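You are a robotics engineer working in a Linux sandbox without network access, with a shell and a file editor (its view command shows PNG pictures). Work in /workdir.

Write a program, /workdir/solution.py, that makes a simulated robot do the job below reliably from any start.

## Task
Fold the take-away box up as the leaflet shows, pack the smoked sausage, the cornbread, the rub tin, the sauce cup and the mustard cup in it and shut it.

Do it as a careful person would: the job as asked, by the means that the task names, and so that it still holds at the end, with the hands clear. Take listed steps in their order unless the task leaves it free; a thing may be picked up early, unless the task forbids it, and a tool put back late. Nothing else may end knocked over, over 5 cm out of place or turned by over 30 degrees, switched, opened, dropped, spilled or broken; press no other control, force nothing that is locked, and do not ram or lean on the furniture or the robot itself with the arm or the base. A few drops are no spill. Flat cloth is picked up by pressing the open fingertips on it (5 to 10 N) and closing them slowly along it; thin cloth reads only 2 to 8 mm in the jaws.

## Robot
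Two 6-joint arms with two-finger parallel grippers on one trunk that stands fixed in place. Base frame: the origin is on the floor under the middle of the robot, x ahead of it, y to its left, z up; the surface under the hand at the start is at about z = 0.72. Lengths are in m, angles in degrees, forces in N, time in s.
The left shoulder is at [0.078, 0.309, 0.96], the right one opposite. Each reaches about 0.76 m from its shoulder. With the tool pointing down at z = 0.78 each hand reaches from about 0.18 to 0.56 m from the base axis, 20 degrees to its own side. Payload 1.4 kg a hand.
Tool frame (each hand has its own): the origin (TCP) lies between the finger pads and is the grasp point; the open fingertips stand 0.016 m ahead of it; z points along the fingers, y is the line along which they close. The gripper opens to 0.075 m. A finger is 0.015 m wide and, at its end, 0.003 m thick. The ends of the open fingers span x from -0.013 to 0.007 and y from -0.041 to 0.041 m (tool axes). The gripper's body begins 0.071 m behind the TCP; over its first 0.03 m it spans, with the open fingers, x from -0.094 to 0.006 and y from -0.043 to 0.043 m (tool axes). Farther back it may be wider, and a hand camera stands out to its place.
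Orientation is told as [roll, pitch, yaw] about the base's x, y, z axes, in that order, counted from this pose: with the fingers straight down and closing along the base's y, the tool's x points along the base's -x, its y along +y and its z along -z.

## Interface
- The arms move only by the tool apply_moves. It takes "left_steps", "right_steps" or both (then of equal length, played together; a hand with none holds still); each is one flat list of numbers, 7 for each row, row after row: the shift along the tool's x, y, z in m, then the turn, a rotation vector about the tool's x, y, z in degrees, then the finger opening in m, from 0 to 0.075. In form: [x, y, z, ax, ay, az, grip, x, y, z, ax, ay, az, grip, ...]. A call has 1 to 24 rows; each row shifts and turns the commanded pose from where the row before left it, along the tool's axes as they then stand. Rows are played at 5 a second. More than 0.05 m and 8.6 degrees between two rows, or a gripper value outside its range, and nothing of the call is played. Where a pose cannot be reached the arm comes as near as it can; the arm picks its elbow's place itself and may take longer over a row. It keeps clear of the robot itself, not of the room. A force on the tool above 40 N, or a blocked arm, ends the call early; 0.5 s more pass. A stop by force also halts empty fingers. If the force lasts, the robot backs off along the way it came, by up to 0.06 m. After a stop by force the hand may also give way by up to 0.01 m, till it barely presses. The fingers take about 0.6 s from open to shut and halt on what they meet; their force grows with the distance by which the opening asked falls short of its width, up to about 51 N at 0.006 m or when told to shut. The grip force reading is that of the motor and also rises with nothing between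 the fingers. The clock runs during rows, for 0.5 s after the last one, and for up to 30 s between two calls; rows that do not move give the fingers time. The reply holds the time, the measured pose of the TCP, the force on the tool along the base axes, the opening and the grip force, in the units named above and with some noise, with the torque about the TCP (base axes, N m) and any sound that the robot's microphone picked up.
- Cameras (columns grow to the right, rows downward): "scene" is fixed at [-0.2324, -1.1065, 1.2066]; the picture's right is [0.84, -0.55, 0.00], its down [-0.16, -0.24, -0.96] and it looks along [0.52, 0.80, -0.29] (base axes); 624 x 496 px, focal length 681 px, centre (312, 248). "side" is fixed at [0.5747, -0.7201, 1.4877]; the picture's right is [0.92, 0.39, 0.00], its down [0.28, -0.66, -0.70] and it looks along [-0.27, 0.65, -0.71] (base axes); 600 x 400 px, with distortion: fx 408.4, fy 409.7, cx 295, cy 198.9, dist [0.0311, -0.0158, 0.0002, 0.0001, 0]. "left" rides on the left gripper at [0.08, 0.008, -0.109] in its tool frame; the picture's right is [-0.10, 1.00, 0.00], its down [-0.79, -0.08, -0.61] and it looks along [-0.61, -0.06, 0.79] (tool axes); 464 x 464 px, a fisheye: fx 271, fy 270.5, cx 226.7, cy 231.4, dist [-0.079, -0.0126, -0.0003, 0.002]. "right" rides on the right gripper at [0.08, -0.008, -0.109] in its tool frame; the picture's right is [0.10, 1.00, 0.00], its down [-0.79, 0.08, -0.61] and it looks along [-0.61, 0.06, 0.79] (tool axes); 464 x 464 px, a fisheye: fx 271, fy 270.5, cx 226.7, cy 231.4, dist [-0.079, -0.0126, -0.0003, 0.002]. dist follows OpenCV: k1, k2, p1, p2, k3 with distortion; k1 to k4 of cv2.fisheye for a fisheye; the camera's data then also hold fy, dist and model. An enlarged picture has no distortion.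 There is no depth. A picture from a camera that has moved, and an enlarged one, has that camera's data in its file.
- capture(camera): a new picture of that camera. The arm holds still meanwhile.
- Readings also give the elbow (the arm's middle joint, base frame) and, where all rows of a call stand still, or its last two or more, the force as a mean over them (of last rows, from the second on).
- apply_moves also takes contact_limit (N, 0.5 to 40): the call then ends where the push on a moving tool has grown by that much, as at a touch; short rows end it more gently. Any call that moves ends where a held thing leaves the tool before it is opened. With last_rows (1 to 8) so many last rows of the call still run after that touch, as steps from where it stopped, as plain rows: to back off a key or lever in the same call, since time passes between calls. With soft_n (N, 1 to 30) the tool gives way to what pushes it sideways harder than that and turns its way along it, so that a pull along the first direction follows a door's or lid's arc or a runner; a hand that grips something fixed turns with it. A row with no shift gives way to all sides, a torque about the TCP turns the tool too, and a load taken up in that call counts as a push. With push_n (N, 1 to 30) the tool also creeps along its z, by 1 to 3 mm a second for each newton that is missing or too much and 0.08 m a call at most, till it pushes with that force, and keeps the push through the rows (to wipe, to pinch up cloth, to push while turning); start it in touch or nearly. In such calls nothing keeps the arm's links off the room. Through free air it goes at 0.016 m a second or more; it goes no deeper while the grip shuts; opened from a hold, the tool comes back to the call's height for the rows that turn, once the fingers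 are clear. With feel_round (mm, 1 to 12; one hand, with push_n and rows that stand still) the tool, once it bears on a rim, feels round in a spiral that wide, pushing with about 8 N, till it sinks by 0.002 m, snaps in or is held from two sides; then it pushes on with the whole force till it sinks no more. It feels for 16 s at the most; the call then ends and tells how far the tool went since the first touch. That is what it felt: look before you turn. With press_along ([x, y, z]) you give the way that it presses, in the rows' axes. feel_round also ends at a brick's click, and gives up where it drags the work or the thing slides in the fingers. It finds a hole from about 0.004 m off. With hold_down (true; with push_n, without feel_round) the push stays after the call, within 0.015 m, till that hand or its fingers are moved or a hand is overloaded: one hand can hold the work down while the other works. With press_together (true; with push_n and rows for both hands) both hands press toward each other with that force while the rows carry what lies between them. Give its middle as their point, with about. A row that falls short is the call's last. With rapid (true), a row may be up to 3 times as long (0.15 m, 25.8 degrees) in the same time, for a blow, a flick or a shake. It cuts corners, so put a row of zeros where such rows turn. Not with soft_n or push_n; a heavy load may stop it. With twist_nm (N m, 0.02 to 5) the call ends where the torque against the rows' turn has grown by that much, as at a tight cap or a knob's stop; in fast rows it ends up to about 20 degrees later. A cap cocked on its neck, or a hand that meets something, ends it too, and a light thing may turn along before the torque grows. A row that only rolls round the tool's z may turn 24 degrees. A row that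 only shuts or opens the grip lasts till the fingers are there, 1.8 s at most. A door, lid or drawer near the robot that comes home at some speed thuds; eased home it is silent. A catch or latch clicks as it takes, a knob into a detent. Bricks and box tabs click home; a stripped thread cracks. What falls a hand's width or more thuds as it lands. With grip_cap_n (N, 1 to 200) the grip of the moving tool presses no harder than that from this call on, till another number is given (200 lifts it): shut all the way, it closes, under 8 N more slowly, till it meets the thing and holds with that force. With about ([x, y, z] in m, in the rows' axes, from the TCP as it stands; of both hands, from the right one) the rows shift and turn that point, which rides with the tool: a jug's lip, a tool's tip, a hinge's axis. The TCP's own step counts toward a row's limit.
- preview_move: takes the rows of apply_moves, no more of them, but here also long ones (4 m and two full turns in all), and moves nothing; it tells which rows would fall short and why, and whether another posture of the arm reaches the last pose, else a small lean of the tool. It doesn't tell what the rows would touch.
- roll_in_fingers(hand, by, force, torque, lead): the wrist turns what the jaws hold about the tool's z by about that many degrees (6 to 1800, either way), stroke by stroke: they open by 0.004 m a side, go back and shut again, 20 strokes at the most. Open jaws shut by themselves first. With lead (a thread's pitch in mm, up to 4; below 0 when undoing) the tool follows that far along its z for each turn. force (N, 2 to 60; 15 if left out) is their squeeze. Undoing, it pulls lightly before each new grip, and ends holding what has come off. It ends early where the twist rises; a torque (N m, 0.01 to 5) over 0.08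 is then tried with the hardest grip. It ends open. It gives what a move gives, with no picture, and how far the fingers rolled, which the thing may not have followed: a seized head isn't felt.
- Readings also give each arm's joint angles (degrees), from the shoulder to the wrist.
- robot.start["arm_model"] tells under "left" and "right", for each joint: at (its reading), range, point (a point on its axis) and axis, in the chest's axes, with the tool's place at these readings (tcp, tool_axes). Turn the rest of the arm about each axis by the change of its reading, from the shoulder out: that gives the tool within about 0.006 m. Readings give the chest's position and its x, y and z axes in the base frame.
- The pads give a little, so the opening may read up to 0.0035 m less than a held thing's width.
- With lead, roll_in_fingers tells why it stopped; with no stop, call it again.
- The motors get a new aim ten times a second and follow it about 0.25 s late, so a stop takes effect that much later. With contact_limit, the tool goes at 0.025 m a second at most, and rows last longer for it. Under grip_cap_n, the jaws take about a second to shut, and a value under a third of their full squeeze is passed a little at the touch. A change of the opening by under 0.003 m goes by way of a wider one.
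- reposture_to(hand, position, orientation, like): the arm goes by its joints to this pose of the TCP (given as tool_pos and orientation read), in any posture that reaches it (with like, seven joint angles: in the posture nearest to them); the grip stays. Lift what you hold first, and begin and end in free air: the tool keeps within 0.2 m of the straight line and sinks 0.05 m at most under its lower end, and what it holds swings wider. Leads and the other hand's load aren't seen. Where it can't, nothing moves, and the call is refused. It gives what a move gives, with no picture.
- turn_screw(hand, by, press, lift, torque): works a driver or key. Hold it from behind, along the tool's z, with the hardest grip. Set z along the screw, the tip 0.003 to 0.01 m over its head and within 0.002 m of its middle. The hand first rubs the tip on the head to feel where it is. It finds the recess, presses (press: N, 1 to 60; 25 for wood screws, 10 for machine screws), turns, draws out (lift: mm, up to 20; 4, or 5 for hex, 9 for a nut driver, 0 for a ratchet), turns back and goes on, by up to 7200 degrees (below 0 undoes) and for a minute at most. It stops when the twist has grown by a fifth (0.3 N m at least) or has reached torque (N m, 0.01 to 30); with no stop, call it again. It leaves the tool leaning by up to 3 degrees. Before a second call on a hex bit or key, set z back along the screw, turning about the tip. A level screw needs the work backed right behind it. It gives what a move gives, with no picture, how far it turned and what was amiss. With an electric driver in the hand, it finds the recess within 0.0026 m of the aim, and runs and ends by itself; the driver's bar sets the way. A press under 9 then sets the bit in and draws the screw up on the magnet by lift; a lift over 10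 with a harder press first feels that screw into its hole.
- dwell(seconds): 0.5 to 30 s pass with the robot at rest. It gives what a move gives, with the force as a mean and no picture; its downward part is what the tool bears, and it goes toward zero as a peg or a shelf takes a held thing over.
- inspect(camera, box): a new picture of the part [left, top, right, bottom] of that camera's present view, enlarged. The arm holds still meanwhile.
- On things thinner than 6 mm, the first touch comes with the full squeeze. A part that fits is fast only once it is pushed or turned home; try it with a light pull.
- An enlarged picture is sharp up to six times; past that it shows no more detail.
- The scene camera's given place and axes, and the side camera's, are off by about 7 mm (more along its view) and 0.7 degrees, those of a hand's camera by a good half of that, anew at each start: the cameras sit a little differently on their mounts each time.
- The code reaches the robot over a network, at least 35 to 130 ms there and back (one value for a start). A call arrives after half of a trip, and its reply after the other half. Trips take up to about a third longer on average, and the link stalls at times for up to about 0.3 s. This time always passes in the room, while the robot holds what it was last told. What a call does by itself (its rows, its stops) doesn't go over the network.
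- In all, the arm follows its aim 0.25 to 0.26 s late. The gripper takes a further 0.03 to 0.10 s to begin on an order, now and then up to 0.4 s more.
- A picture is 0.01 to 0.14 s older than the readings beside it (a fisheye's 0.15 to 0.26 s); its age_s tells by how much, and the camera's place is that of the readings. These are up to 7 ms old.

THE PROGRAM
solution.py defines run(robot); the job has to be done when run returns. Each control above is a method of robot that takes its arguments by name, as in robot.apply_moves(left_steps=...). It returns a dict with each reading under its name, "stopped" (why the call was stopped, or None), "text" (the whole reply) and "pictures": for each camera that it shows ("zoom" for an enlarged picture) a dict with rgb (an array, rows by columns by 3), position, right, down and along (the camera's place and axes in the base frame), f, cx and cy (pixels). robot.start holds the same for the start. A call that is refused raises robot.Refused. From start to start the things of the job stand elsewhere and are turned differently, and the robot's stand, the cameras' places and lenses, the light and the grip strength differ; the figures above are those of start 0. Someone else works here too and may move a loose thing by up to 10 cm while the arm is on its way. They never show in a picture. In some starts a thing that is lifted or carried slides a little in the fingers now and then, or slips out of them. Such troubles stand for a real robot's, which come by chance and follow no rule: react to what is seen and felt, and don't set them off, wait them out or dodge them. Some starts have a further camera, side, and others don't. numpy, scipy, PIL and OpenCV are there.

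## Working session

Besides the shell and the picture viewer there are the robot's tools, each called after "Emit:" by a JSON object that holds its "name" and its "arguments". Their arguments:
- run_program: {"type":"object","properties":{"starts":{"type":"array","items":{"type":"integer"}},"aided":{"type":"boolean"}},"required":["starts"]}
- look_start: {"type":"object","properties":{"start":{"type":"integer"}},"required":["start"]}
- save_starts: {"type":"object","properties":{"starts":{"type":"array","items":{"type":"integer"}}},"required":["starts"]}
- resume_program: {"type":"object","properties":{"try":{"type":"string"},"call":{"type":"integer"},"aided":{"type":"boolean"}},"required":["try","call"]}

Start 0 reads:
t: 0.0
left_tool_pos: [0.3573, 0.4841, 0.9325]
left_orientation: [0.9, -0.8, 0.8]
left_ft_force: [0.4, 0.7, 0.3]
left_wrist_torque: [-0.01, 0.02, -0.01]
left_gripper_width: 0.0749
left_gripper_force: 0.0
left_joint angles: [-28.2, 25.2, 0.0, 84.4, 69.3, 90.5, -27.5]
left_elbow: [0.177, 0.3631, 1.199]
right_tool_pos: [0.3374, -0.2055, 0.9304]
right_orientation: [0.3, -0.2, 0.5]
right_ft_force: [0.3, -0.6, 0.0]
right_wrist_torque: [-0.02, 0.01, 0.0]
right_gripper_width: 0.0749
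right_gripper_force: 0.0
right_joint angles: [16.3, 14.4, 0.0, 99.6, 65.7, 89.7, 15.9]
right_elbow: [0.1421, -0.2761, 1.2159]
chest position: [0.0001, -0.0002, 0.9599]
chest axes: [[1.0, 0.0, 0.0], [0.0, 1.0, 0.0], [0.0, 0.0, 1.0]]
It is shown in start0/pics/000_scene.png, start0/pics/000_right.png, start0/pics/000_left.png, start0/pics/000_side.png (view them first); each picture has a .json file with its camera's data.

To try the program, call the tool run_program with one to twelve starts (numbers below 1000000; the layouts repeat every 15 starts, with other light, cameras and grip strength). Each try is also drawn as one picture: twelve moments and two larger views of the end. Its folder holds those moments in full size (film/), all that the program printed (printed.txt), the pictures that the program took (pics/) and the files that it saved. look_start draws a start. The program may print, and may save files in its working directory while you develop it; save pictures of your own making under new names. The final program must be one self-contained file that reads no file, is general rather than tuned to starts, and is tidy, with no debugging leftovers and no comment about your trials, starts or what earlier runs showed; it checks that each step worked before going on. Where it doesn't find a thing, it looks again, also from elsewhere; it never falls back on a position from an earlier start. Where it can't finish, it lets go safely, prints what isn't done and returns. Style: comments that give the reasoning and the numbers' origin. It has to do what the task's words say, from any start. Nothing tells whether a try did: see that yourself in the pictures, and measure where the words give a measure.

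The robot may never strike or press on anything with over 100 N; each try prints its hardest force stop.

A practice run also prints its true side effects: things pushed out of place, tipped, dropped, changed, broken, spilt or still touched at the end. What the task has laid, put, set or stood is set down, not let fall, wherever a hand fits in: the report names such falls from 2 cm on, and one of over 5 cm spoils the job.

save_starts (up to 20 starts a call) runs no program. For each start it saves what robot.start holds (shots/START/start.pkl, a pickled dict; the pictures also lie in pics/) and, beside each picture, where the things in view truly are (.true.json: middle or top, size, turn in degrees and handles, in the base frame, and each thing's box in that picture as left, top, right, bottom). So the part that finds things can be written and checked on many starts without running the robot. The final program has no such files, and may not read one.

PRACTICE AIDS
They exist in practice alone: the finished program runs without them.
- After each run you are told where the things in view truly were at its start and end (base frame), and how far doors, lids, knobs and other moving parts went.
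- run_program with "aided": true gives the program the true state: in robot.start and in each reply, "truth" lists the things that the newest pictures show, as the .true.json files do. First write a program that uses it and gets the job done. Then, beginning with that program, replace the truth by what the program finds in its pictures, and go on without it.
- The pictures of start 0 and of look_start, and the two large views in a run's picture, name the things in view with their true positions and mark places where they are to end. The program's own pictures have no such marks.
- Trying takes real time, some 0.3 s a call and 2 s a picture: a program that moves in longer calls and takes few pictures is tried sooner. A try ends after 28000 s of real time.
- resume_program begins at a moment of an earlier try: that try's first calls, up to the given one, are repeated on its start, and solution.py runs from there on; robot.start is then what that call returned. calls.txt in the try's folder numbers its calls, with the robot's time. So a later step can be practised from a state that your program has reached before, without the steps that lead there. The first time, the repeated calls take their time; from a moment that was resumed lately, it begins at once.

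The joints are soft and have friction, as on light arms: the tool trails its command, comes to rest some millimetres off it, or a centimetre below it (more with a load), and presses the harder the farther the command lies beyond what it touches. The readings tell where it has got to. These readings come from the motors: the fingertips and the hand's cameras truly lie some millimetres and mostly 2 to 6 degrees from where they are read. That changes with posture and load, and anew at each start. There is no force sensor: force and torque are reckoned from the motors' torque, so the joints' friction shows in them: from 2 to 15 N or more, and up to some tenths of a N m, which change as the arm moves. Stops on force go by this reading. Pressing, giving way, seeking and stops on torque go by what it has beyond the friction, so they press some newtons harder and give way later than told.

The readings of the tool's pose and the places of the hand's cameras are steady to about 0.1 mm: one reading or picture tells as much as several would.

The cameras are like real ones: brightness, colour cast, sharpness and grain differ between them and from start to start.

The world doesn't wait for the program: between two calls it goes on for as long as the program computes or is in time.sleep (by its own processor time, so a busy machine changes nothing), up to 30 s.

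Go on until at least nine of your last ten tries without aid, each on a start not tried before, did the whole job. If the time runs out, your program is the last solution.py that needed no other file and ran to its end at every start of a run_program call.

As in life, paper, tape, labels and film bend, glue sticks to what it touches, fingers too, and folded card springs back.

```bash
cd /workdir; ls -laR . | head -60; cat start0/pics/*.json; nproc; free -g; python3 -c "import cv2, numpy, scipy; print(cv2.__version__, numpy.__version__, scipy.__version__)"
```

```text
.:
total 16
drwxr-xr-x  4 agent agent 4096 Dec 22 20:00 .
drwxr-xr-x 22 root  root  4096 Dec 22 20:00 ..
drwxr-xr-x  2 agent agent 4096 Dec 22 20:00 pics
drwxr-xr-x  3 agent agent 4096 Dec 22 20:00 start0

./pics:
total 8
drwxr-xr-x 2 agent agent 4096 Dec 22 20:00 .
drwxr-xr-x 4 agent agent 4096 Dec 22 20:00 ..

./start0:
total 12
drwxr-xr-x 3 agent agent 4096 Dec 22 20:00 .
drwxr-xr-x 4 agent agent 4096 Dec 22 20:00 ..
drwxr-xr-x 2 agent agent 4096 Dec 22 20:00 pics

./start0/pics:
total 1460
drwxr-xr-x 2 agent agent   4096 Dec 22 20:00 .
drwxr-xr-x 3 agent agent   4096 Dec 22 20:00 ..
-rw-r--r-- 1 agent agent    275 Jan  1  1970 000_left.json
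-rw-r--r-- 1 agent agent 300806 Jan  1  1970 000_left.png
-rw-r--r-- 1 agent agent    274 Jan  1  1970 000_right.json
-rw-r--r-- 1 agent agent 275920 Jan  1  1970 000_right.png
-rw-r--r-- 1 agent agent    200 Jan  1  1970 000_scene.json
-rw-r--r-- 1 agent agent 494244 Jan  1  1970 000_scene.png
-rw-r--r-- 1 agent agent    275 Jan  1  1970 000_side.json
-rw-r--r-- 1 agent agent 389629 Jan  1  1970 000_side.png
{"position": [0.2753, 0.4893, 1.0412], "right": [0.0837, 0.9963, 0.0176], "down": [0.7799, -0.0765, 0.6212], "along": [0.6202, -0.0383, -0.7835], "f": 271.0, "cx": 226.7, "cy": 231.4, "fy": 270.5, "dist": [-0.079, -0.0126, -0.0003, 0.002], "model": "fisheye", "age_s": 0.204}{"position": [0.2572, -0.2153, 1.0397], "right": [-0.106, 0.9944, 0.0059], "down": [0.7843, 0.0799, 0.6152], "along": [0.6113, 0.0699, -0.7883], "f": 271.0, "cx": 226.7, "cy": 231.4, "fy": 270.5, "dist": [-0.079, -0.0126, -0.0003, 0.002], "model": "fisheye", "age_s": 0.214}{"position": [-0.2324, -1.1065, 1.2066], "right": [0.8359, -0.5489, 0.0], "down": [-0.1606, -0.2447, -0.9562], "along": [0.5248, 0.7993, -0.2927], "f": 681.4, "cx": 312.0, "cy": 248.0, "age_s": 0.033}{"position": [0.5747, -0.7201, 1.4877], "right": [0.9203, 0.3911, 0.0], "down": [0.2786, -0.6555, -0.7019], "along": [-0.2745, 0.646, -0.7123], "f": 408.4, "cx": 295.0, "cy": 198.9, "fy": 409.7, "dist": [0.0311, -0.0158, 0.0002, 0.0001, 0], "model": "radial", "age_s": 0.024}2
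               total        used        free      shared  buff/cache   available
Mem:               3           0           3           0           0           3
Swap:              0           0           0
4.12.0 2.3.5 1.16.1
```

View /workdir/start0/pics/000_scene.png

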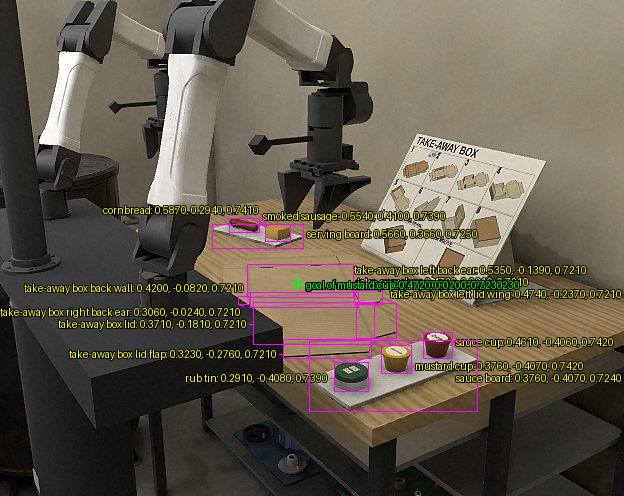

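View /workdir/start0/pics/000_right.png

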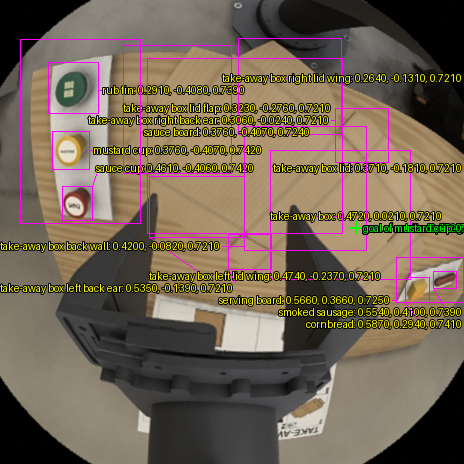

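View /workdir/start0/pics/000_left.png

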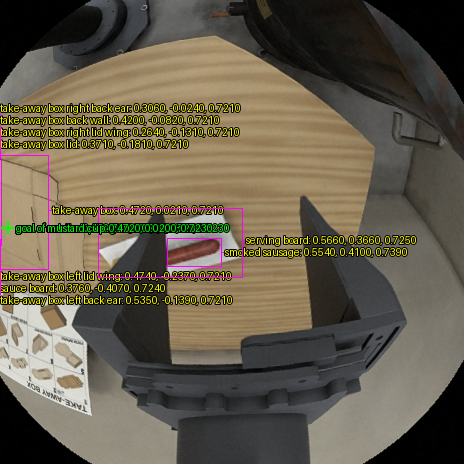

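View /workdir/start0/pics/000_side.png

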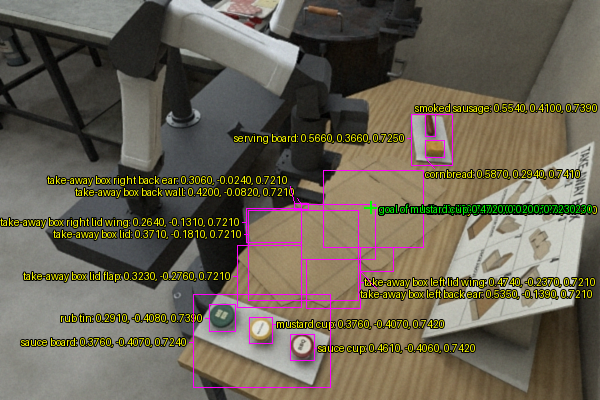

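Emit:
{"name": "save_starts", "arguments": {"starts": [0,1,2,3,4,5,6,7,8,9,10,11,12,13,14]}}

```text
shots/0: start.pkl, pics/000_scene.true.json, pics/000_right.true.json, pics/000_left.true.json, pics/000_side.true.json
shots/1: start.pkl, pics/000_scene.true.json, pics/000_right.true.json, pics/000_left.true.json, pics/000_side.true.json
shots/2: start.pkl, pics/000_scene.true.json, pics/000_right.true.json, pics/000_left.true.json, pics/000_side.true.json
shots/3: start.pkl, pics/000_scene.true.json, pics/000_right.true.json, pics/000_left.true.json, pics/000_side.true.json
shots/4: start.pkl, pics/000_scene.true.json, pics/000_right.true.json, pics/000_left.true.json, pics/000_side.true.json
shots/5: start.pkl, pics/000_scene.true.json, pics/000_right.true.json, pics/000_left.true.json, pics/000_side.true.json
shots/6: start.pkl, pics/000_scene.true.json, pics/000_right.true.json, pics/000_left.true.json, pics/000_side.true.json
shots/7: start.pkl, pics/000_scene.true.json, pics/000_right.true.json, pics/000_left.true.json, pics/000_side.true.json
shots/8: start.pkl, pics/000_scene.true.json, pics/000_right.true.json, pics/000_left.true.json, pics/000_side.true.json
shots/9: start.pkl, pics/000_scene.true.json, pics/000_right.true.json, pics/000_left.true.json, pics/000_side.true.json
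shots/10: start.pkl, pics/000_scene.true.json, pics/000_right.true.json, pics/000_left.true.json, pics/000_side.true.json
shots/11: start.pkl, pics/000_scene.true.json, pics/000_right.true.json, pics/000_left.true.json, pics/000_side.true.json
shots/12: start.pkl, pics/000_scene.true.json, pics/000_right.true.json, pics/000_left.true.json, pics/000_side.true.json
shots/13: start.pkl, pics/000_scene.true.json, pics/000_right.true.json, pics/000_left.true.json, pics/000_side.true.json
shots/14: start.pkl, pics/000_scene.true.json, pics/000_right.true.json, pics/000_left.true.json, pics/000_side.true.json
```

```bash
cd /workdir; ls -R shots | head -40; cat shots/0/pics/*scene*.true.json
```

```text
shots:
0
1
10
11
12
13
14
2
3
4
5
6
7
8
9

shots/0:
pics
start.pkl

shots/0/pics:
000_left.json
000_left.png
000_left.true.json
000_right.json
000_right.png
000_right.true.json
000_scene.json
000_scene.png
000_scene.true.json
000_side.json
000_side.png
000_side.true.json

shots/1:
pics
start.pkl

shots/1/pics:
{"time_s": 0.0, "things": [{"name": "take-away box", "centre": [0.472, 0.021, 0.721], "size": [0.203, 0.178, 0.003], "yaw": 153.0, "tilt": 0, "foot_top_z": [0.72, 0.723], "box": [247, 264, 353, 297]}, {"name": "smoked sausage", "centre": [0.554, 0.41, 0.739], "size": [0.1, 0.022, 0.022], "yaw": 106.0, "tilt": 0, "foot_top_z": [0.728, 0.75], "box": [229, 218, 259, 232]}, {"name": "take-away box inside", "top": [0.472, 0.02, 0.723], "size": [0.176, 0.141], "yaw": 153.0}, {"name": "cornbread", "centre": [0.587, 0.294, 0.741], "size": [0.046, 0.046, 0.027], "yaw": 16.0, "tilt": 0, "foot_top_z": [0.728, 0.755], "box": [265, 224, 290, 241]}, {"name": "rub tin", "centre": [0.291, -0.408, 0.739], "size": [0.049, 0.049, 0.022], "yaw": 91.0, "tilt": 0, "foot_top_z": [0.728, 0.75],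 "box": [334, 362, 368, 391]}, {"name": "sauce cup", "centre": [0.461, -0.406, 0.742], "size": [0.044, 0.044, 0.028], "yaw": 91.0, "tilt": 0, "foot_top_z": [0.728, 0.756], "box": [423, 332, 452, 358]}, {"name": "mustard cup", "centre": [0.376, -0.407, 0.742], "size": [0.044, 0.044, 0.028], "yaw": 91.0, "tilt": 0, "foot_top_z": [0.728, 0.756], "box": [381, 345, 411, 373]}, {"name": "take-away box lid", "centre": [0.371, -0.181, 0.721], "moves": "turns", "axis": [-0.89, 0.45, 0.0], "pivot": [0.409, -0.106, 0.721], "now": 0.0, "shut_open": [90.0, 0.0], "box": [253, 302, 374, 344]}, {"name": "take-away box lid flap", "centre": [0.323, -0.276, 0.721], "handles": [[0.316, -0.289, 0.721]], "moves": "turns", "axis": [-0.89, 0.45, 0.0], "pivot": [0.333, -0.256, 0.721], "now": 0.0, "shut_open": [90.0, 0.0], "box": [283, 339, 371, 358]}, {"name": "take-away box right lid wing", "centre": [0.264, -0.131, 0.721], "handles": [[0.244, -0.135, 0.721]], "moves": "turns", "axis": [0.45, 0.89, 0.0], "pivot": [0.284, -0.137, 0.721], "now": 0.0, "shut_open": [90.0, 0.0]}, {"name": "take-away box left lid wing", "centre": [0.474, -0.237, 0.721], "handles": [[0.483, -0.255, 0.721]], "moves": "turns", "axis": [-0.45, -0.89, 0.0], "pivot": [0.457, -0.225, 0.721], "now": 0.0, "shut_open": [90.0, 0.0], "box": [356, 303, 396, 338]}, {"name": "take-away box back wall", "centre": [0.42, -0.082, 0.721], "moves": "turns", "axis": [-0.89, 0.45, 0.0], "pivot": [0.432, -0.058, 0.721], "now": -0.0, "shut_open": [90.0, 0.0], "box": [250, 292, 358, 307]}, {"name": "take-away box right back ear", "centre": [0.306, -0.024, 0.721], "handles": [[0.3, -0.046, 0.721]], "moves": "turns", "axis": [-0.89, 0.45, 0.0], "pivot": [0.319, 0.003, 0.721], "now": 0.0, "shut_open": [90.0, 0.0], "box": [238, 296, 249, 304]}, {"name":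 "sauce board", "centre": [0.376, -0.407, 0.724], "size": [0.1, 0.25, 0.008], "yaw": 91.0, "tilt": 0, "foot_top_z": [0.72, 0.728], "box": [309, 340, 477, 411]}, {"name": "take-away box left back ear", "centre": [0.535, -0.139, 0.721], "handles": [[0.515, -0.155, 0.721]], "moves": "turns", "axis": [-0.89, 0.45, 0.0], "pivot": [0.549, -0.113, 0.721], "now": 0.0, "shut_open": [90.0, 0.0], "box": [354, 290, 382, 304]}, {"name": "serving board", "centre": [0.566, 0.366, 0.725], "size": [0.1, 0.23, 0.01], "yaw": 16.0, "tilt": 0, "foot_top_z": [0.72, 0.73], "box": [212, 224, 303, 248]}]}
```

```bash
cd /workdir; cat > show_truth.py <<'EOF'
import json,glob,sys
for s in range(15):
    th={}
    for f in glob.glob(f'shots/{s}/pics/*.true.json'):
        for t in json.load(open(f))['things']:
            th[t['name']]=t
    print('=====',s, [f.split('_')[-1] for f in glob.glob(f'shots/{s}/pics/*.png')])
    for n in sorted(th):
        t=dict(th[n]); t.pop('box',None); t.pop('name')
        if s==0 or 'moves' not in t: print('  ',n,t)
EOF
python3 show_truth.py; python3 -c "
import pickle
d=pickle.load(open('shots/0/start.pkl','rb'))
for k,v in d.items():
    if k!='pictures': print(k,v)
"
```

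```text
===== 0 ['scene.png', 'left.png', 'right.png', 'side.png']
   cornbread {'centre': [0.587, 0.294, 0.741], 'size': [0.046, 0.046, 0.027], 'yaw': 16.0, 'tilt': 0, 'foot_top_z': [0.728, 0.755]}
   mustard cup {'centre': [0.376, -0.407, 0.742], 'size': [0.044, 0.044, 0.028], 'yaw': 91.0, 'tilt': 0, 'foot_top_z': [0.728, 0.756]}
   rub tin {'centre': [0.291, -0.408, 0.739], 'size': [0.049, 0.049, 0.022], 'yaw': 91.0, 'tilt': 0, 'foot_top_z': [0.728, 0.75]}
   sauce board {'centre': [0.376, -0.407, 0.724], 'size': [0.1, 0.25, 0.008], 'yaw': 91.0, 'tilt': 0, 'foot_top_z': [0.72, 0.728]}
   sauce cup {'centre': [0.461, -0.406, 0.742], 'size': [0.044, 0.044, 0.028], 'yaw': 91.0, 'tilt': 0, 'foot_top_z': [0.728, 0.756]}
   serving board {'centre': [0.566, 0.366, 0.725], 'size': [0.1, 0.23, 0.01], 'yaw': 16.0, 'tilt': 0, 'foot_top_z': [0.72, 0.73]}
   smoked sausage {'centre': [0.554, 0.41, 0.739], 'size': [0.1, 0.022, 0.022], 'yaw': 106.0, 'tilt': 0, 'foot_top_z': [0.728, 0.75]}
   take-away box {'centre': [0.472, 0.021, 0.721], 'size': [0.203, 0.178, 0.003], 'yaw': 153.0, 'tilt': 0, 'foot_top_z': [0.72, 0.723]}
   take-away box back wall {'centre': [0.42, -0.082, 0.721], 'moves': 'turns', 'axis': [-0.89, 0.45, 0.0], 'pivot': [0.432, -0.058, 0.721], 'now': -0.0, 'shut_open': [90.0, 0.0]}
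   take-away box inside {'top': [0.472, 0.02, 0.723], 'size': [0.176, 0.141], 'yaw': 153.0}
   take-away box left back ear {'centre': [0.535, -0.139, 0.721], 'handles': [[0.515, -0.155, 0.721]], 'moves': 'turns', 'axis': [-0.89, 0.45, 0.0], 'pivot': [0.549, -0.113, 0.721], 'now': 0.0, 'shut_open': [90.0, 0.0]}
   take-away box left lid wing {'centre': [0.474, -0.237, 0.721], 'handles': [[0.483, -0.255, 0.721]], 'moves': 'turns', 'axis': [-0.45, -0.89, 0.0], 'pivot': [0.457, -0.225, 0.721], 'now': 0.0, 'shut_open': [90.0, 0.0]}
   take-away box lid {'centre': [0.371, -0.181, 0.721], 'moves': 'turns', 'axis': [-0.89, 0.45, 0.0], 'pivot': [0.409, -0.106, 0.721], 'now': 0.0, 'shut_open': [90.0, 0.0]}
   take-away box lid flap {'centre': [0.323, -0.276, 0.721], 'handles': [[0.316, -0.289, 0.721]], 'moves': 'turns', 'axis': [-0.89, 0.45, 0.0], 'pivot': [0.333, -0.256, 0.721], 'now': 0.0, 'shut_open': [90.0, 0.0]}
   take-away box right back ear {'centre': [0.306, -0.024, 0.721], 'handles': [[0.3, -0.046, 0.721]], 'moves': 'turns', 'axis': [-0.89, 0.45, 0.0], 'pivot': [0.319, 0.003, 0.721], 'now': 0.0, 'shut_open': [90.0, 0.0]}
   take-away box right lid wing {'centre': [0.264, -0.131, 0.721], 'handles': [[0.244, -0.135, 0.721]], 'moves': 'turns', 'axis': [0.45, 0.89, 0.0], 'pivot': [0.284, -0.137, 0.721], 'now': 0.0, 'shut_open': [90.0, 0.0]}
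===== 1 ['scene.png', 'left.png', 'right.png', 'side.png']
   cornbread {'centre': [0.586, 0.436, 0.741], 'size': [0.046, 0.046, 0.027], 'yaw': 116.0, 'tilt': 0, 'foot_top_z': [0.728, 0.755]}
   mustard cup {'centre': [0.406, -0.436, 0.742], 'size': [0.044, 0.044, 0.028], 'yaw': -93.0, 'tilt': 0, 'foot_top_z': [0.728, 0.756]}
   rub tin {'centre': [0.491, -0.441, 0.739], 'size': [0.049, 0.049, 0.022], 'yaw': -93.0, 'tilt': 0, 'foot_top_z': [0.728, 0.75]}
   sauce board {'centre': [0.406, -0.436, 0.724], 'size': [0.1, 0.25, 0.008], 'yaw': -93.0, 'tilt': 0, 'foot_top_z': [0.72, 0.728]}
   sauce cup {'centre': [0.321, -0.432, 0.742], 'size': [0.044, 0.044, 0.028], 'yaw': -93.0, 'tilt': 0, 'foot_top_z': [0.728, 0.756]}
   serving board {'centre': [0.519, 0.403, 0.725], 'size': [0.1, 0.23, 0.01], 'yaw': 116.0, 'tilt': 0, 'foot_top_z': [0.72, 0.73]}
   smoked sausage {'centre': [0.478, 0.383, 0.739], 'size': [0.1, 0.022, 0.022], 'yaw': -154.0, 'tilt': 0, 'foot_top_z': [0.728, 0.75]}
   take-away box {'centre': [0.479, -0.01, 0.721], 'size': [0.203, 0.178, 0.003], 'yaw': -180.0, 'tilt': 0, 'foot_top_z': [0.72, 0.723]}
   take-away box inside {'top': [0.479, -0.012, 0.723], 'size': [0.176, 0.141], 'yaw': -180.0}
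===== 2 ['scene.png', 'left.png', 'right.png', 'side.png']
   cornbread {'centre': [0.613, 0.342, 0.741], 'size': [0.046, 0.046, 0.027], 'yaw': 60.0, 'tilt': 0, 'foot_top_z': [0.728, 0.755]}
   mustard cup {'centre': [0.654, -0.407, 0.742], 'size': [0.044, 0.044, 0.028], 'yaw': -78.0, 'tilt': 0, 'foot_top_z': [0.728, 0.756]}
   rub tin {'centre': [0.737, -0.39, 0.739], 'size': [0.049, 0.049, 0.022], 'yaw': -78.0, 'tilt': 0, 'foot_top_z': [0.728, 0.75]}
   sauce cup {'centre': [0.571, -0.425, 0.742], 'size': [0.044, 0.044, 0.028], 'yaw': -78.0, 'tilt': 0, 'foot_top_z': [0.728, 0.756]}
   serving board {'centre': [0.548, 0.38, 0.725], 'size': [0.1, 0.23, 0.01], 'yaw': 60.0, 'tilt': 0, 'foot_top_z': [0.72, 0.73]}
   smoked sausage {'centre': [0.509, 0.403, 0.739], 'size': [0.1, 0.022, 0.022], 'yaw': 150.0, 'tilt': 0, 'foot_top_z': [0.728, 0.75]}
   take-away box {'centre': [0.483, -0.03, 0.721], 'size': [0.203, 0.178, 0.003], 'yaw': 171.0, 'tilt': 0, 'foot_top_z': [0.72, 0.723]}
   take-away box inside {'top': [0.483, -0.031, 0.723], 'size': [0.176, 0.141], 'yaw': 171.0}
===== 3 ['scene.png', 'left.png', 'right.png', 'side.png']
   cornbread {'centre': [0.489, 0.43, 0.741], 'size': [0.046, 0.046, 0.027], 'yaw': 128.0, 'tilt': 0, 'foot_top_z': [0.728, 0.755]}
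   mustard cup {'centre': [0.485, -0.424, 0.742], 'size': [0.044, 0.044, 0.028], 'yaw': -87.0, 'tilt': 0, 'foot_top_z': [0.728, 0.756]}
   rub tin {'centre': [0.57, -0.42, 0.739], 'size': [0.049, 0.049, 0.022], 'yaw': -87.0, 'tilt': 0, 'foot_top_z': [0.728, 0.75]}
   sauce board {'centre': [0.485, -0.424, 0.724], 'size': [0.1, 0.25, 0.008], 'yaw': -87.0, 'tilt': 0, 'foot_top_z': [0.72, 0.728]}
   sauce cup {'centre': [0.4, -0.428, 0.742], 'size': [0.044, 0.044, 0.028], 'yaw': -87.0, 'tilt': 0, 'foot_top_z': [0.728, 0.756]}
   serving board {'centre': [0.43, 0.384, 0.725], 'size': [0.1, 0.23, 0.01], 'yaw': 128.0, 'tilt': 0, 'foot_top_z': [0.72, 0.73]}
   smoked sausage {'centre': [0.395, 0.356, 0.739], 'size': [0.1, 0.022, 0.022], 'yaw': -142.0, 'tilt': 0, 'foot_top_z': [0.728, 0.75]}
   take-away box {'centre': [0.501, -0.132, 0.721], 'size': [0.203, 0.178, 0.003], 'yaw': 7.0, 'tilt': 0, 'foot_top_z': [0.72, 0.723]}
   take-away box inside {'top': [0.5, -0.13, 0.723], 'size': [0.176, 0.141], 'yaw': 7.0}
===== 4 ['scene.png', 'left.png', 'right.png', 'side.png']
   cornbread {'centre': [0.466, 0.414, 0.741], 'size': [0.046, 0.046, 0.027], 'yaw': 131.0, 'tilt': 0, 'foot_top_z': [0.728, 0.755]}
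   mustard cup {'centre': [0.366, -0.432, 0.742], 'size': [0.044, 0.044, 0.028], 'yaw': -88.0, 'tilt': 0, 'foot_top_z': [0.728, 0.756]}
   rub tin {'centre': [0.451, -0.429, 0.739], 'size': [0.049, 0.049, 0.022], 'yaw': -88.0, 'tilt': 0, 'foot_top_z': [0.728, 0.75]}
   sauce cup {'centre': [0.281, -0.434, 0.742], 'size': [0.044, 0.044, 0.028], 'yaw': -88.0, 'tilt': 0, 'foot_top_z': [0.728, 0.756]}
   smoked sausage {'centre': [0.375, 0.336, 0.739], 'size': [0.1, 0.022, 0.022], 'yaw': -139.0, 'tilt': 0, 'foot_top_z': [0.728, 0.75]}
   take-away box {'centre': [0.339, 0.024, 0.721], 'size': [0.203, 0.178, 0.003], 'yaw': -167.0, 'tilt': 0, 'foot_top_z': [0.72, 0.723]}
   take-away box inside {'top': [0.339, 0.022, 0.723], 'size': [0.176, 0.141], 'yaw': -167.0}
===== 5 ['scene.png', 'left.png', 'right.png', 'side.png']
   cornbread {'centre': [0.479, 0.293, 0.741], 'size': [0.046, 0.046, 0.027], 'yaw': 78.0, 'tilt': 0, 'foot_top_z': [0.728, 0.755]}
   mustard cup {'centre': [0.416, -0.437, 0.742], 'size': [0.044, 0.044, 0.028], 'yaw': -97.0, 'tilt': 0, 'foot_top_z': [0.728, 0.756]}
   rub tin {'centre': [0.501, -0.447, 0.739], 'size': [0.049, 0.049, 0.022], 'yaw': -97.0, 'tilt': 0, 'foot_top_z': [0.728, 0.75]}
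   sauce board {'centre': [0.416, -0.437, 0.724], 'size': [0.1, 0.25, 0.008], 'yaw': -97.0, 'tilt': 0, 'foot_top_z': [0.72, 0.728]}
   sauce cup {'centre': [0.332, -0.426, 0.742], 'size': [0.044, 0.044, 0.028], 'yaw': -97.0, 'tilt': 0, 'foot_top_z': [0.728, 0.756]}
   smoked sausage {'centre': [0.361, 0.318, 0.739], 'size': [0.1, 0.022, 0.022], 'yaw': 168.0, 'tilt': 0, 'foot_top_z': [0.728, 0.75]}
   take-away box {'centre': [0.45, -0.016, 0.721], 'size': [0.203, 0.178, 0.003], 'yaw': -175.0, 'tilt': 0, 'foot_top_z': [0.72, 0.723]}
   take-away box inside {'top': [0.45, -0.018, 0.723], 'size': [0.176, 0.141], 'yaw': -175.0}
===== 6 ['scene.png', 'left.png', 'right.png', 'side.png']
   cornbread {'centre': [0.28, 0.407, 0.741], 'size': [0.046, 0.046, 0.027], 'yaw': -23.0, 'tilt': 0, 'foot_top_z': [0.728, 0.755]}
   mustard cup {'centre': [0.377, -0.334, 0.742], 'size': [0.044, 0.044, 0.028], 'yaw': -89.0, 'tilt': 0, 'foot_top_z': [0.728, 0.756]}
   rub tin {'centre': [0.462, -0.332, 0.739], 'size': [0.049, 0.049, 0.022], 'yaw': -89.0, 'tilt': 0, 'foot_top_z': [0.728, 0.75]}
   sauce cup {'centre': [0.292, -0.336, 0.742], 'size': [0.044, 0.044, 0.028], 'yaw': -89.0, 'tilt': 0, 'foot_top_z': [0.728, 0.756]}
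   smoked sausage {'centre': [0.326, 0.518, 0.739], 'size': [0.1, 0.022, 0.022], 'yaw': 67.0, 'tilt': 0, 'foot_top_z': [0.728, 0.75]}
   take-away box {'centre': [0.408, 0.085, 0.721], 'size': [0.203, 0.178, 0.003], 'yaw': -168.0, 'tilt': 0, 'foot_top_z': [0.72, 0.723]}
   take-away box inside {'top': [0.408, 0.083, 0.723], 'size': [0.176, 0.141], 'yaw': -168.0}
===== 7 ['scene.png', 'left.png', 'right.png', 'side.png']
   cornbread {'centre': [0.327, 0.388, 0.741], 'size': [0.046, 0.046, 0.027], 'yaw': 168.0, 'tilt': 0, 'foot_top_z': [0.728, 0.755]}
   mustard cup {'centre': [0.447, -0.445, 0.742], 'size': [0.044, 0.044, 0.028], 'yaw': -91.0, 'tilt': 0, 'foot_top_z': [0.728, 0.756]}
   rub tin {'centre': [0.532, -0.447, 0.739], 'size': [0.049, 0.049, 0.022], 'yaw': -91.0, 'tilt': 0, 'foot_top_z': [0.728, 0.75]}
   sauce board {'centre': [0.447, -0.445, 0.724], 'size': [0.1, 0.25, 0.008], 'yaw': -91.0, 'tilt': 0, 'foot_top_z': [0.72, 0.728]}
   sauce cup {'centre': [0.362, -0.442, 0.742], 'size': [0.044, 0.044, 0.028], 'yaw': -91.0, 'tilt': 0, 'foot_top_z': [0.728, 0.756]}
   serving board {'centre': [0.312, 0.314, 0.725], 'size': [0.1, 0.23, 0.01], 'yaw': 168.0, 'tilt': 0, 'foot_top_z': [0.72, 0.73]}
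   smoked sausage {'centre': [0.302, 0.27, 0.739], 'size': [0.1, 0.022, 0.022], 'yaw': -102.0, 'tilt': 0, 'foot_top_z': [0.728, 0.75]}
   take-away box {'centre': [0.418, -0.008, 0.721], 'size': [0.203, 0.178, 0.003], 'yaw': -179.0, 'tilt': 0, 'foot_top_z': [0.72, 0.723]}
   take-away box inside {'top': [0.418, -0.009, 0.723], 'size': [0.176, 0.141], 'yaw': -179.0}
===== 8 ['scene.png', 'left.png', 'right.png', 'side.png']
   cornbread {'centre': [0.476, 0.348, 0.741], 'size': [0.046, 0.046, 0.027], 'yaw': -21.0, 'tilt': 0, 'foot_top_z': [0.728, 0.755]}
   mustard cup {'centre': [0.469, -0.442, 0.742], 'size': [0.044, 0.044, 0.028], 'yaw': -91.0, 'tilt': 0, 'foot_top_z': [0.728, 0.756]}
   rub tin {'centre': [0.554, -0.443, 0.739], 'size': [0.049, 0.049, 0.022], 'yaw': -91.0, 'tilt': 0, 'foot_top_z': [0.728, 0.75]}
   sauce board {'centre': [0.469, -0.442, 0.724], 'size': [0.1, 0.25, 0.008], 'yaw': -91.0, 'tilt': 0, 'foot_top_z': [0.72, 0.728]}
   sauce cup {'centre': [0.384, -0.441, 0.742], 'size': [0.044, 0.044, 0.028], 'yaw': -91.0, 'tilt': 0, 'foot_top_z': [0.728, 0.756]}
   smoked sausage {'centre': [0.518, 0.46, 0.739], 'size': [0.1, 0.022, 0.022], 'yaw': 69.0, 'tilt': 0, 'foot_top_z': [0.728, 0.75]}
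   take-away box {'centre': [0.479, 0.031, 0.721], 'size': [0.203, 0.178, 0.003], 'yaw': -174.0, 'tilt': 0, 'foot_top_z': [0.72, 0.723]}
   take-away box inside {'top': [0.48, 0.029, 0.723], 'size': [0.176, 0.141], 'yaw': -174.0}
===== 9 ['scene.png', 'left.png', 'right.png', 'side.png']
   cornbread {'centre': [0.46, 0.512, 0.741], 'size': [0.046, 0.046, 0.027], 'yaw': -139.0, 'tilt': 0, 'foot_top_z': [0.728, 0.755]}
   mustard cup {'centre': [0.516, -0.301, 0.742], 'size': [0.044, 0.044, 0.028], 'yaw': 87.0, 'tilt': 0, 'foot_top_z': [0.728, 0.756]}
   rub tin {'centre': [0.431, -0.297, 0.739], 'size': [0.049, 0.049, 0.022], 'yaw': 87.0, 'tilt': 0, 'foot_top_z': [0.728, 0.75]}
   sauce board {'centre': [0.516, -0.301, 0.724], 'size': [0.1, 0.25, 0.008], 'yaw': 87.0, 'tilt': 0, 'foot_top_z': [0.72, 0.728]}
   sauce cup {'centre': [0.601, -0.305, 0.742], 'size': [0.044, 0.044, 0.028], 'yaw': 87.0, 'tilt': 0, 'foot_top_z': [0.728, 0.756]}
   smoked sausage {'centre': [0.539, 0.421, 0.739], 'size': [0.1, 0.022, 0.022], 'yaw': -49.0, 'tilt': 0, 'foot_top_z': [0.728, 0.75]}
   take-away box {'centre': [0.44, 0.123, 0.721], 'size': [0.203, 0.178, 0.003], 'yaw': 175.0, 'tilt': 0, 'foot_top_z': [0.72, 0.723]}
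   take-away box inside {'top': [0.44, 0.122, 0.723], 'size': [0.176, 0.141], 'yaw': 175.0}
===== 10 ['scene.png', 'left.png', 'right.png', 'side.png']
   cornbread {'centre': [0.449, 0.319, 0.741], 'size': [0.046, 0.046, 0.027], 'yaw': 98.0, 'tilt': 0, 'foot_top_z': [0.728, 0.755]}
   mustard cup {'centre': [0.465, -0.423, 0.742], 'size': [0.044, 0.044, 0.028], 'yaw': -99.0, 'tilt': 0, 'foot_top_z': [0.728, 0.756]}
   rub tin {'centre': [0.548, -0.436, 0.739], 'size': [0.049, 0.049, 0.022], 'yaw': -99.0, 'tilt': 0, 'foot_top_z': [0.728, 0.75]}
   sauce board {'centre': [0.465, -0.423, 0.724], 'size': [0.1, 0.25, 0.008], 'yaw': -99.0, 'tilt': 0, 'foot_top_z': [0.72, 0.728]}
   sauce cup {'centre': [0.381, -0.409, 0.742], 'size': [0.044, 0.044, 0.028], 'yaw': -99.0, 'tilt': 0, 'foot_top_z': [0.728, 0.756]}
   serving board {'centre': [0.375, 0.309, 0.725], 'size': [0.1, 0.23, 0.01], 'yaw': 98.0, 'tilt': 0, 'foot_top_z': [0.72, 0.73]}
   smoked sausage {'centre': [0.33, 0.303, 0.739], 'size': [0.1, 0.022, 0.022], 'yaw': -172.0, 'tilt': 0, 'foot_top_z': [0.728, 0.75]}
   take-away box {'centre': [0.432, -0.004, 0.721], 'size': [0.203, 0.178, 0.003], 'yaw': 148.0, 'tilt': 0, 'foot_top_z': [0.72, 0.723]}
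   take-away box inside {'top': [0.431, -0.005, 0.723], 'size': [0.176, 0.141], 'yaw': 148.0}
===== 11 ['scene.png', 'left.png', 'right.png', 'side.png']
   cornbread {'centre': [0.605, 0.501, 0.741], 'size': [0.046, 0.046, 0.027], 'yaw': 81.0, 'tilt': 0, 'foot_top_z': [0.728, 0.755]}
   mustard cup {'centre': [0.498, -0.275, 0.742], 'size': [0.044, 0.044, 0.028], 'yaw': -94.0, 'tilt': 0, 'foot_top_z': [0.728, 0.756]}
   rub tin {'centre': [0.582, -0.281, 0.739], 'size': [0.049, 0.049, 0.022], 'yaw': -94.0, 'tilt': 0, 'foot_top_z': [0.728, 0.75]}
   sauce board {'centre': [0.498, -0.275, 0.724], 'size': [0.1, 0.25, 0.008], 'yaw': -94.0, 'tilt': 0, 'foot_top_z': [0.72, 0.728]}
   sauce cup {'centre': [0.413, -0.268, 0.742], 'size': [0.044, 0.044, 0.028], 'yaw': -94.0, 'tilt': 0, 'foot_top_z': [0.728, 0.756]}
   serving board {'centre': [0.531, 0.513, 0.725], 'size': [0.1, 0.23, 0.01], 'yaw': 81.0, 'tilt': 0, 'foot_top_z': [0.72, 0.73]}
   smoked sausage {'centre': [0.487, 0.52, 0.739], 'size': [0.1, 0.022, 0.022], 'yaw': 171.0, 'tilt': 0, 'foot_top_z': [0.728, 0.75]}
   take-away box {'centre': [0.555, 0.173, 0.721], 'size': [0.203, 0.178, 0.003], 'yaw': 150.0, 'tilt': 0, 'foot_top_z': [0.72, 0.723]}
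   take-away box inside {'top': [0.554, 0.171, 0.723], 'size': [0.176, 0.141], 'yaw': 150.0}
===== 12 ['scene.png', 'left.png', 'right.png', 'side.png']
   cornbread {'centre': [0.466, 0.388, 0.741], 'size': [0.046, 0.046, 0.027], 'yaw': 2.0, 'tilt': 0, 'foot_top_z': [0.728, 0.755]}
   mustard cup {'centre': [0.398, -0.385, 0.742], 'size': [0.044, 0.044, 0.028], 'yaw': -94.0, 'tilt': 0, 'foot_top_z': [0.728, 0.756]}
   rub tin {'centre': [0.483, -0.391, 0.739], 'size': [0.049, 0.049, 0.022], 'yaw': -94.0, 'tilt': 0, 'foot_top_z': [0.728, 0.75]}
   sauce cup {'centre': [0.313, -0.38, 0.742], 'size': [0.044, 0.044, 0.028], 'yaw': -94.0, 'tilt': 0, 'foot_top_z': [0.728, 0.756]}
   smoked sausage {'centre': [0.462, 0.508, 0.739], 'size': [0.1, 0.022, 0.022], 'yaw': 92.0, 'tilt': 0, 'foot_top_z': [0.728, 0.75]}
   take-away box {'centre': [0.431, 0.049, 0.721], 'size': [0.203, 0.178, 0.003], 'yaw': -153.0, 'tilt': 0, 'foot_top_z': [0.72, 0.723]}
   take-away box inside {'top': [0.432, 0.047, 0.723], 'size': [0.176, 0.141], 'yaw': -153.0}
===== 13 ['scene.png', 'left.png', 'right.png', 'side.png']
   cornbread {'centre': [0.242, 0.687, 0.741], 'size': [0.046, 0.046, 0.027], 'yaw': 128.0, 'tilt': 0, 'foot_top_z': [0.728, 0.755]}
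   mustard cup {'centre': [0.697, 0.102, 0.742], 'size': [0.044, 0.044, 0.028], 'yaw': -40.0, 'tilt': 0, 'foot_top_z': [0.728, 0.756]}
   rub tin {'centre': [0.752, 0.166, 0.739], 'size': [0.049, 0.049, 0.022], 'yaw': -40.0, 'tilt': 0, 'foot_top_z': [0.728, 0.75]}
   sauce cup {'centre': [0.642, 0.037, 0.742], 'size': [0.044, 0.044, 0.028], 'yaw': -40.0, 'tilt': 0, 'foot_top_z': [0.728, 0.756]}
   serving board {'centre': [0.183, 0.64, 0.725], 'size': [0.1, 0.23, 0.01], 'yaw': 128.0, 'tilt': 0, 'foot_top_z': [0.72, 0.73]}
   smoked sausage {'centre': [0.148, 0.612, 0.739], 'size': [0.1, 0.022, 0.022], 'yaw': -142.0, 'tilt': 0, 'foot_top_z': [0.728, 0.75]}
   take-away box {'centre': [0.378, 0.385, 0.721], 'size': [0.203, 0.178, 0.003], 'yaw': -145.0, 'tilt': 0, 'foot_top_z': [0.72, 0.723]}
   take-away box inside {'top': [0.379, 0.384, 0.723], 'size': [0.176, 0.141], 'yaw': -145.0}
===== 14 ['scene.png', 'left.png', 'right.png', 'side.png']
   cornbread {'centre': [0.407, 0.422, 0.741], 'size': [0.046, 0.046, 0.027], 'yaw': -62.0, 'tilt': 0, 'foot_top_z': [0.728, 0.755]}
   mustard cup {'centre': [0.456, -0.358, 0.742], 'size': [0.044, 0.044, 0.028], 'yaw': -88.0, 'tilt': 0, 'foot_top_z': [0.728, 0.756]}
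   rub tin {'centre': [0.54, -0.356, 0.739], 'size': [0.049, 0.049, 0.022], 'yaw': -88.0, 'tilt': 0, 'foot_top_z': [0.728, 0.75]}
   sauce board {'centre': [0.456, -0.358, 0.724], 'size': [0.1, 0.25, 0.008], 'yaw': -88.0, 'tilt': 0, 'foot_top_z': [0.72, 0.728]}
   sauce cup {'centre': [0.371, -0.36, 0.742], 'size': [0.044, 0.044, 0.028], 'yaw': -88.0, 'tilt': 0, 'foot_top_z': [0.728, 0.756]}
   serving board {'centre': [0.473, 0.457, 0.725], 'size': [0.1, 0.23, 0.01], 'yaw': -62.0, 'tilt': 0, 'foot_top_z': [0.72, 0.73]}
   smoked sausage {'centre': [0.513, 0.479, 0.739], 'size': [0.1, 0.022, 0.022], 'yaw': 28.0, 'tilt': 0, 'foot_top_z': [0.728, 0.75]}
   take-away box {'centre': [0.46, 0.074, 0.721], 'size': [0.203, 0.178, 0.003], 'yaw': -159.0, 'tilt': 0, 'foot_top_z': [0.72, 0.723]}
   take-away box inside {'top': [0.461, 0.073, 0.723], 'size': [0.176, 0.141], 'yaw': -159.0}
stopped None
text t: 0.0
left_tool_pos: [0.3573, 0.4841, 0.9325]
left_orientation: [0.9, -0.8, 0.8]
left_ft_force: [0.4, 0.7, 0.3]
left_wrist_torque: [-0.01, 0.02, -0.01]
left_gripper_width: 0.0749
left_gripper_force: 0.0
left_joint angles: [-28.2, 25.2, 0.0, 84.4, 69.3, 90.5, -27.5]
left_elbow: [0.177, 0.3631, 1.199]
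right_tool_pos: [0.3374, -0.2055, 0.9304]
right_orientation: [0.3, -0.2, 0.5]
right_ft_force: [0.3, -0.6, 0.0]
right_wrist_torque: [-0.02, 0.01, 0.0]
right_gripper_width: 0.0749
right_gripper_force: 0.0
right_joint angles: [16.3, 14.4, 0.0, 99.6, 65.7, 89.7, 15.9]
right_elbow: [0.1421, -0.2761, 1.2159]
chest position: [0.0001, -0.0002, 0.9599]
chest axes: [[1.0, 0.0, 0.0], [0.0, 1.0, 0.0], [0.0, 0.0, 1.0]]
t 0.0
left_tool_pos [0.3573, 0.4841, 0.9325]
left_orientation [0.9, -0.8, 0.8]
left_ft_force [0.4, 0.7, 0.3]
left_wrist_torque [-0.01, 0.02, -0.01]
left_gripper_width 0.0749
left_gripper_force 0.0
left_joint angles [-28.2, 25.2, 0.0, 84.4, 69.3, 90.5, -27.5]
left_elbow [0.177, 0.3631, 1.199]
right_tool_pos [0.3374, -0.2055, 0.9304]
right_orientation [0.3, -0.2, 0.5]
right_ft_force [0.3, -0.6, 0.0]
right_wrist_torque [-0.02, 0.01, 0.0]
right_gripper_width 0.0749
right_gripper_force 0.0
right_joint angles [16.3, 14.4, 0.0, 99.6, 65.7, 89.7, 15.9]
right_elbow [0.1421, -0.2761, 1.2159]
chest position [0.0001, -0.0002, 0.9599]
chest axes [[1.0, 0.0, 0.0], [0.0, 1.0, 0.0], [0.0, 0.0, 1.0]]
arm_model {'left': {'at': [-28.22, 25.19, 0.0, 84.38, 69.32, 90.48, -27.46], 'range': [[-148.0, 173.0], [-88.0, 118.0], [0.0, 0.0], [2.0, 175.0], [-88.0, 88.0], [2.0, 178.0], [-118.0, 118.0]], 'point': [[0.06, 0.3, -0.0409], [0.0776, 0.3094, 0.0], [0.0776, 0.3094, 0.0], [0.1767, 0.3626, 0.2389], [0.3978, 0.4812, 0.2133], [0.4338, 0.5006, 0.1401], [0.3995, 0.4825, 0.104]], 'axis': [[0.0, 0.0, -1.0], [-0.4729, 0.8811, 0.0], [0.0, 0.0, 0.0], [-0.4729, 0.8811, 0.0], [-0.4729, 0.8811, 0.0], [0.881, 0.4728, 0.0193], [-0.0131, -0.0165, 0.9998]], 'slides': [False, False, False, False, False, False, False], 'tcp': [0.3572, 0.4841, -0.0275], 'tool_axes': [[-0.9998, -0.0132, -0.0133], [-0.0134, 0.9998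, 0.0163], [0.0131, 0.0165, -0.9998]]}, 'right': {'at': [16.33, 14.39, 0.0, 99.63, 65.7, 89.72, 15.86], 'range': [[-148.0, 173.0], [-88.0, 118.0], [0.0, 0.0], [2.0, 175.0], [-88.0, 88.0], [2.0, 178.0], [-118.0, 118.0]], 'point': [[0.06, -0.3, -0.0409], [0.0792, -0.2944, 0.0], [0.0792, -0.2944, 0.0], [0.1421, -0.2759, 0.2557], [0.3803, -0.2061, 0.2108], [0.4186, -0.1949, 0.137], [0.3808, -0.2058, 0.1015]], 'axis': [[0.0, 0.0, 1.0], [-0.2812, 0.9597, 0.0], [0.0, 0.0, 0.0], [-0.2812, 0.9597, 0.0], [-0.2812, 0.9597, 0.0], [-0.9596, -0.2812, -0.0049], [0.0034, 0.0061, -1.0]], 'slides': [False, False, False, False, False, False, False], 'tcp': [0.3373, -0.2054, -0.0297], 'tool_axes': [[-1.0, -0.0082, -0.0034], [-0.0082, 0.9999, 0.0061], [0.0034, 0.0061, -1.0]]}}
```

```bash
cd /workdir; cat > solution.py <<'EOF'
import numpy as np
from PIL import Image
def run(robot):
    r = robot.inspect(camera="scene", box=[355,125,555,290])
    print(r['text'])
    r = robot.inspect(camera="scene", box=[395,130,480,200])
    r = robot.inspect(camera="scene", box=[465,140,550,215])
    r = robot.inspect(camera="scene", box=[360,180,460,270])
    r = robot.inspect(camera="scene", box=[430,195,530,285])
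    r = robot.inspect(camera="scene", box=[220,240,420,370])
    r = robot.inspect(camera="side", box=[220,150,440,320])
    r = robot.inspect(camera="side", box=[420,140,600,340])
    r = robot.inspect(camera="right", box=[100,30,420,290])
    print({k:(v if k!='pictures' else {c:{a:(b if a!='rgb' else b.shape) for a,b in p.items()} for c,p in v.items()}) for k,v in r.items()})
EOF
```

```text
(no output)
```

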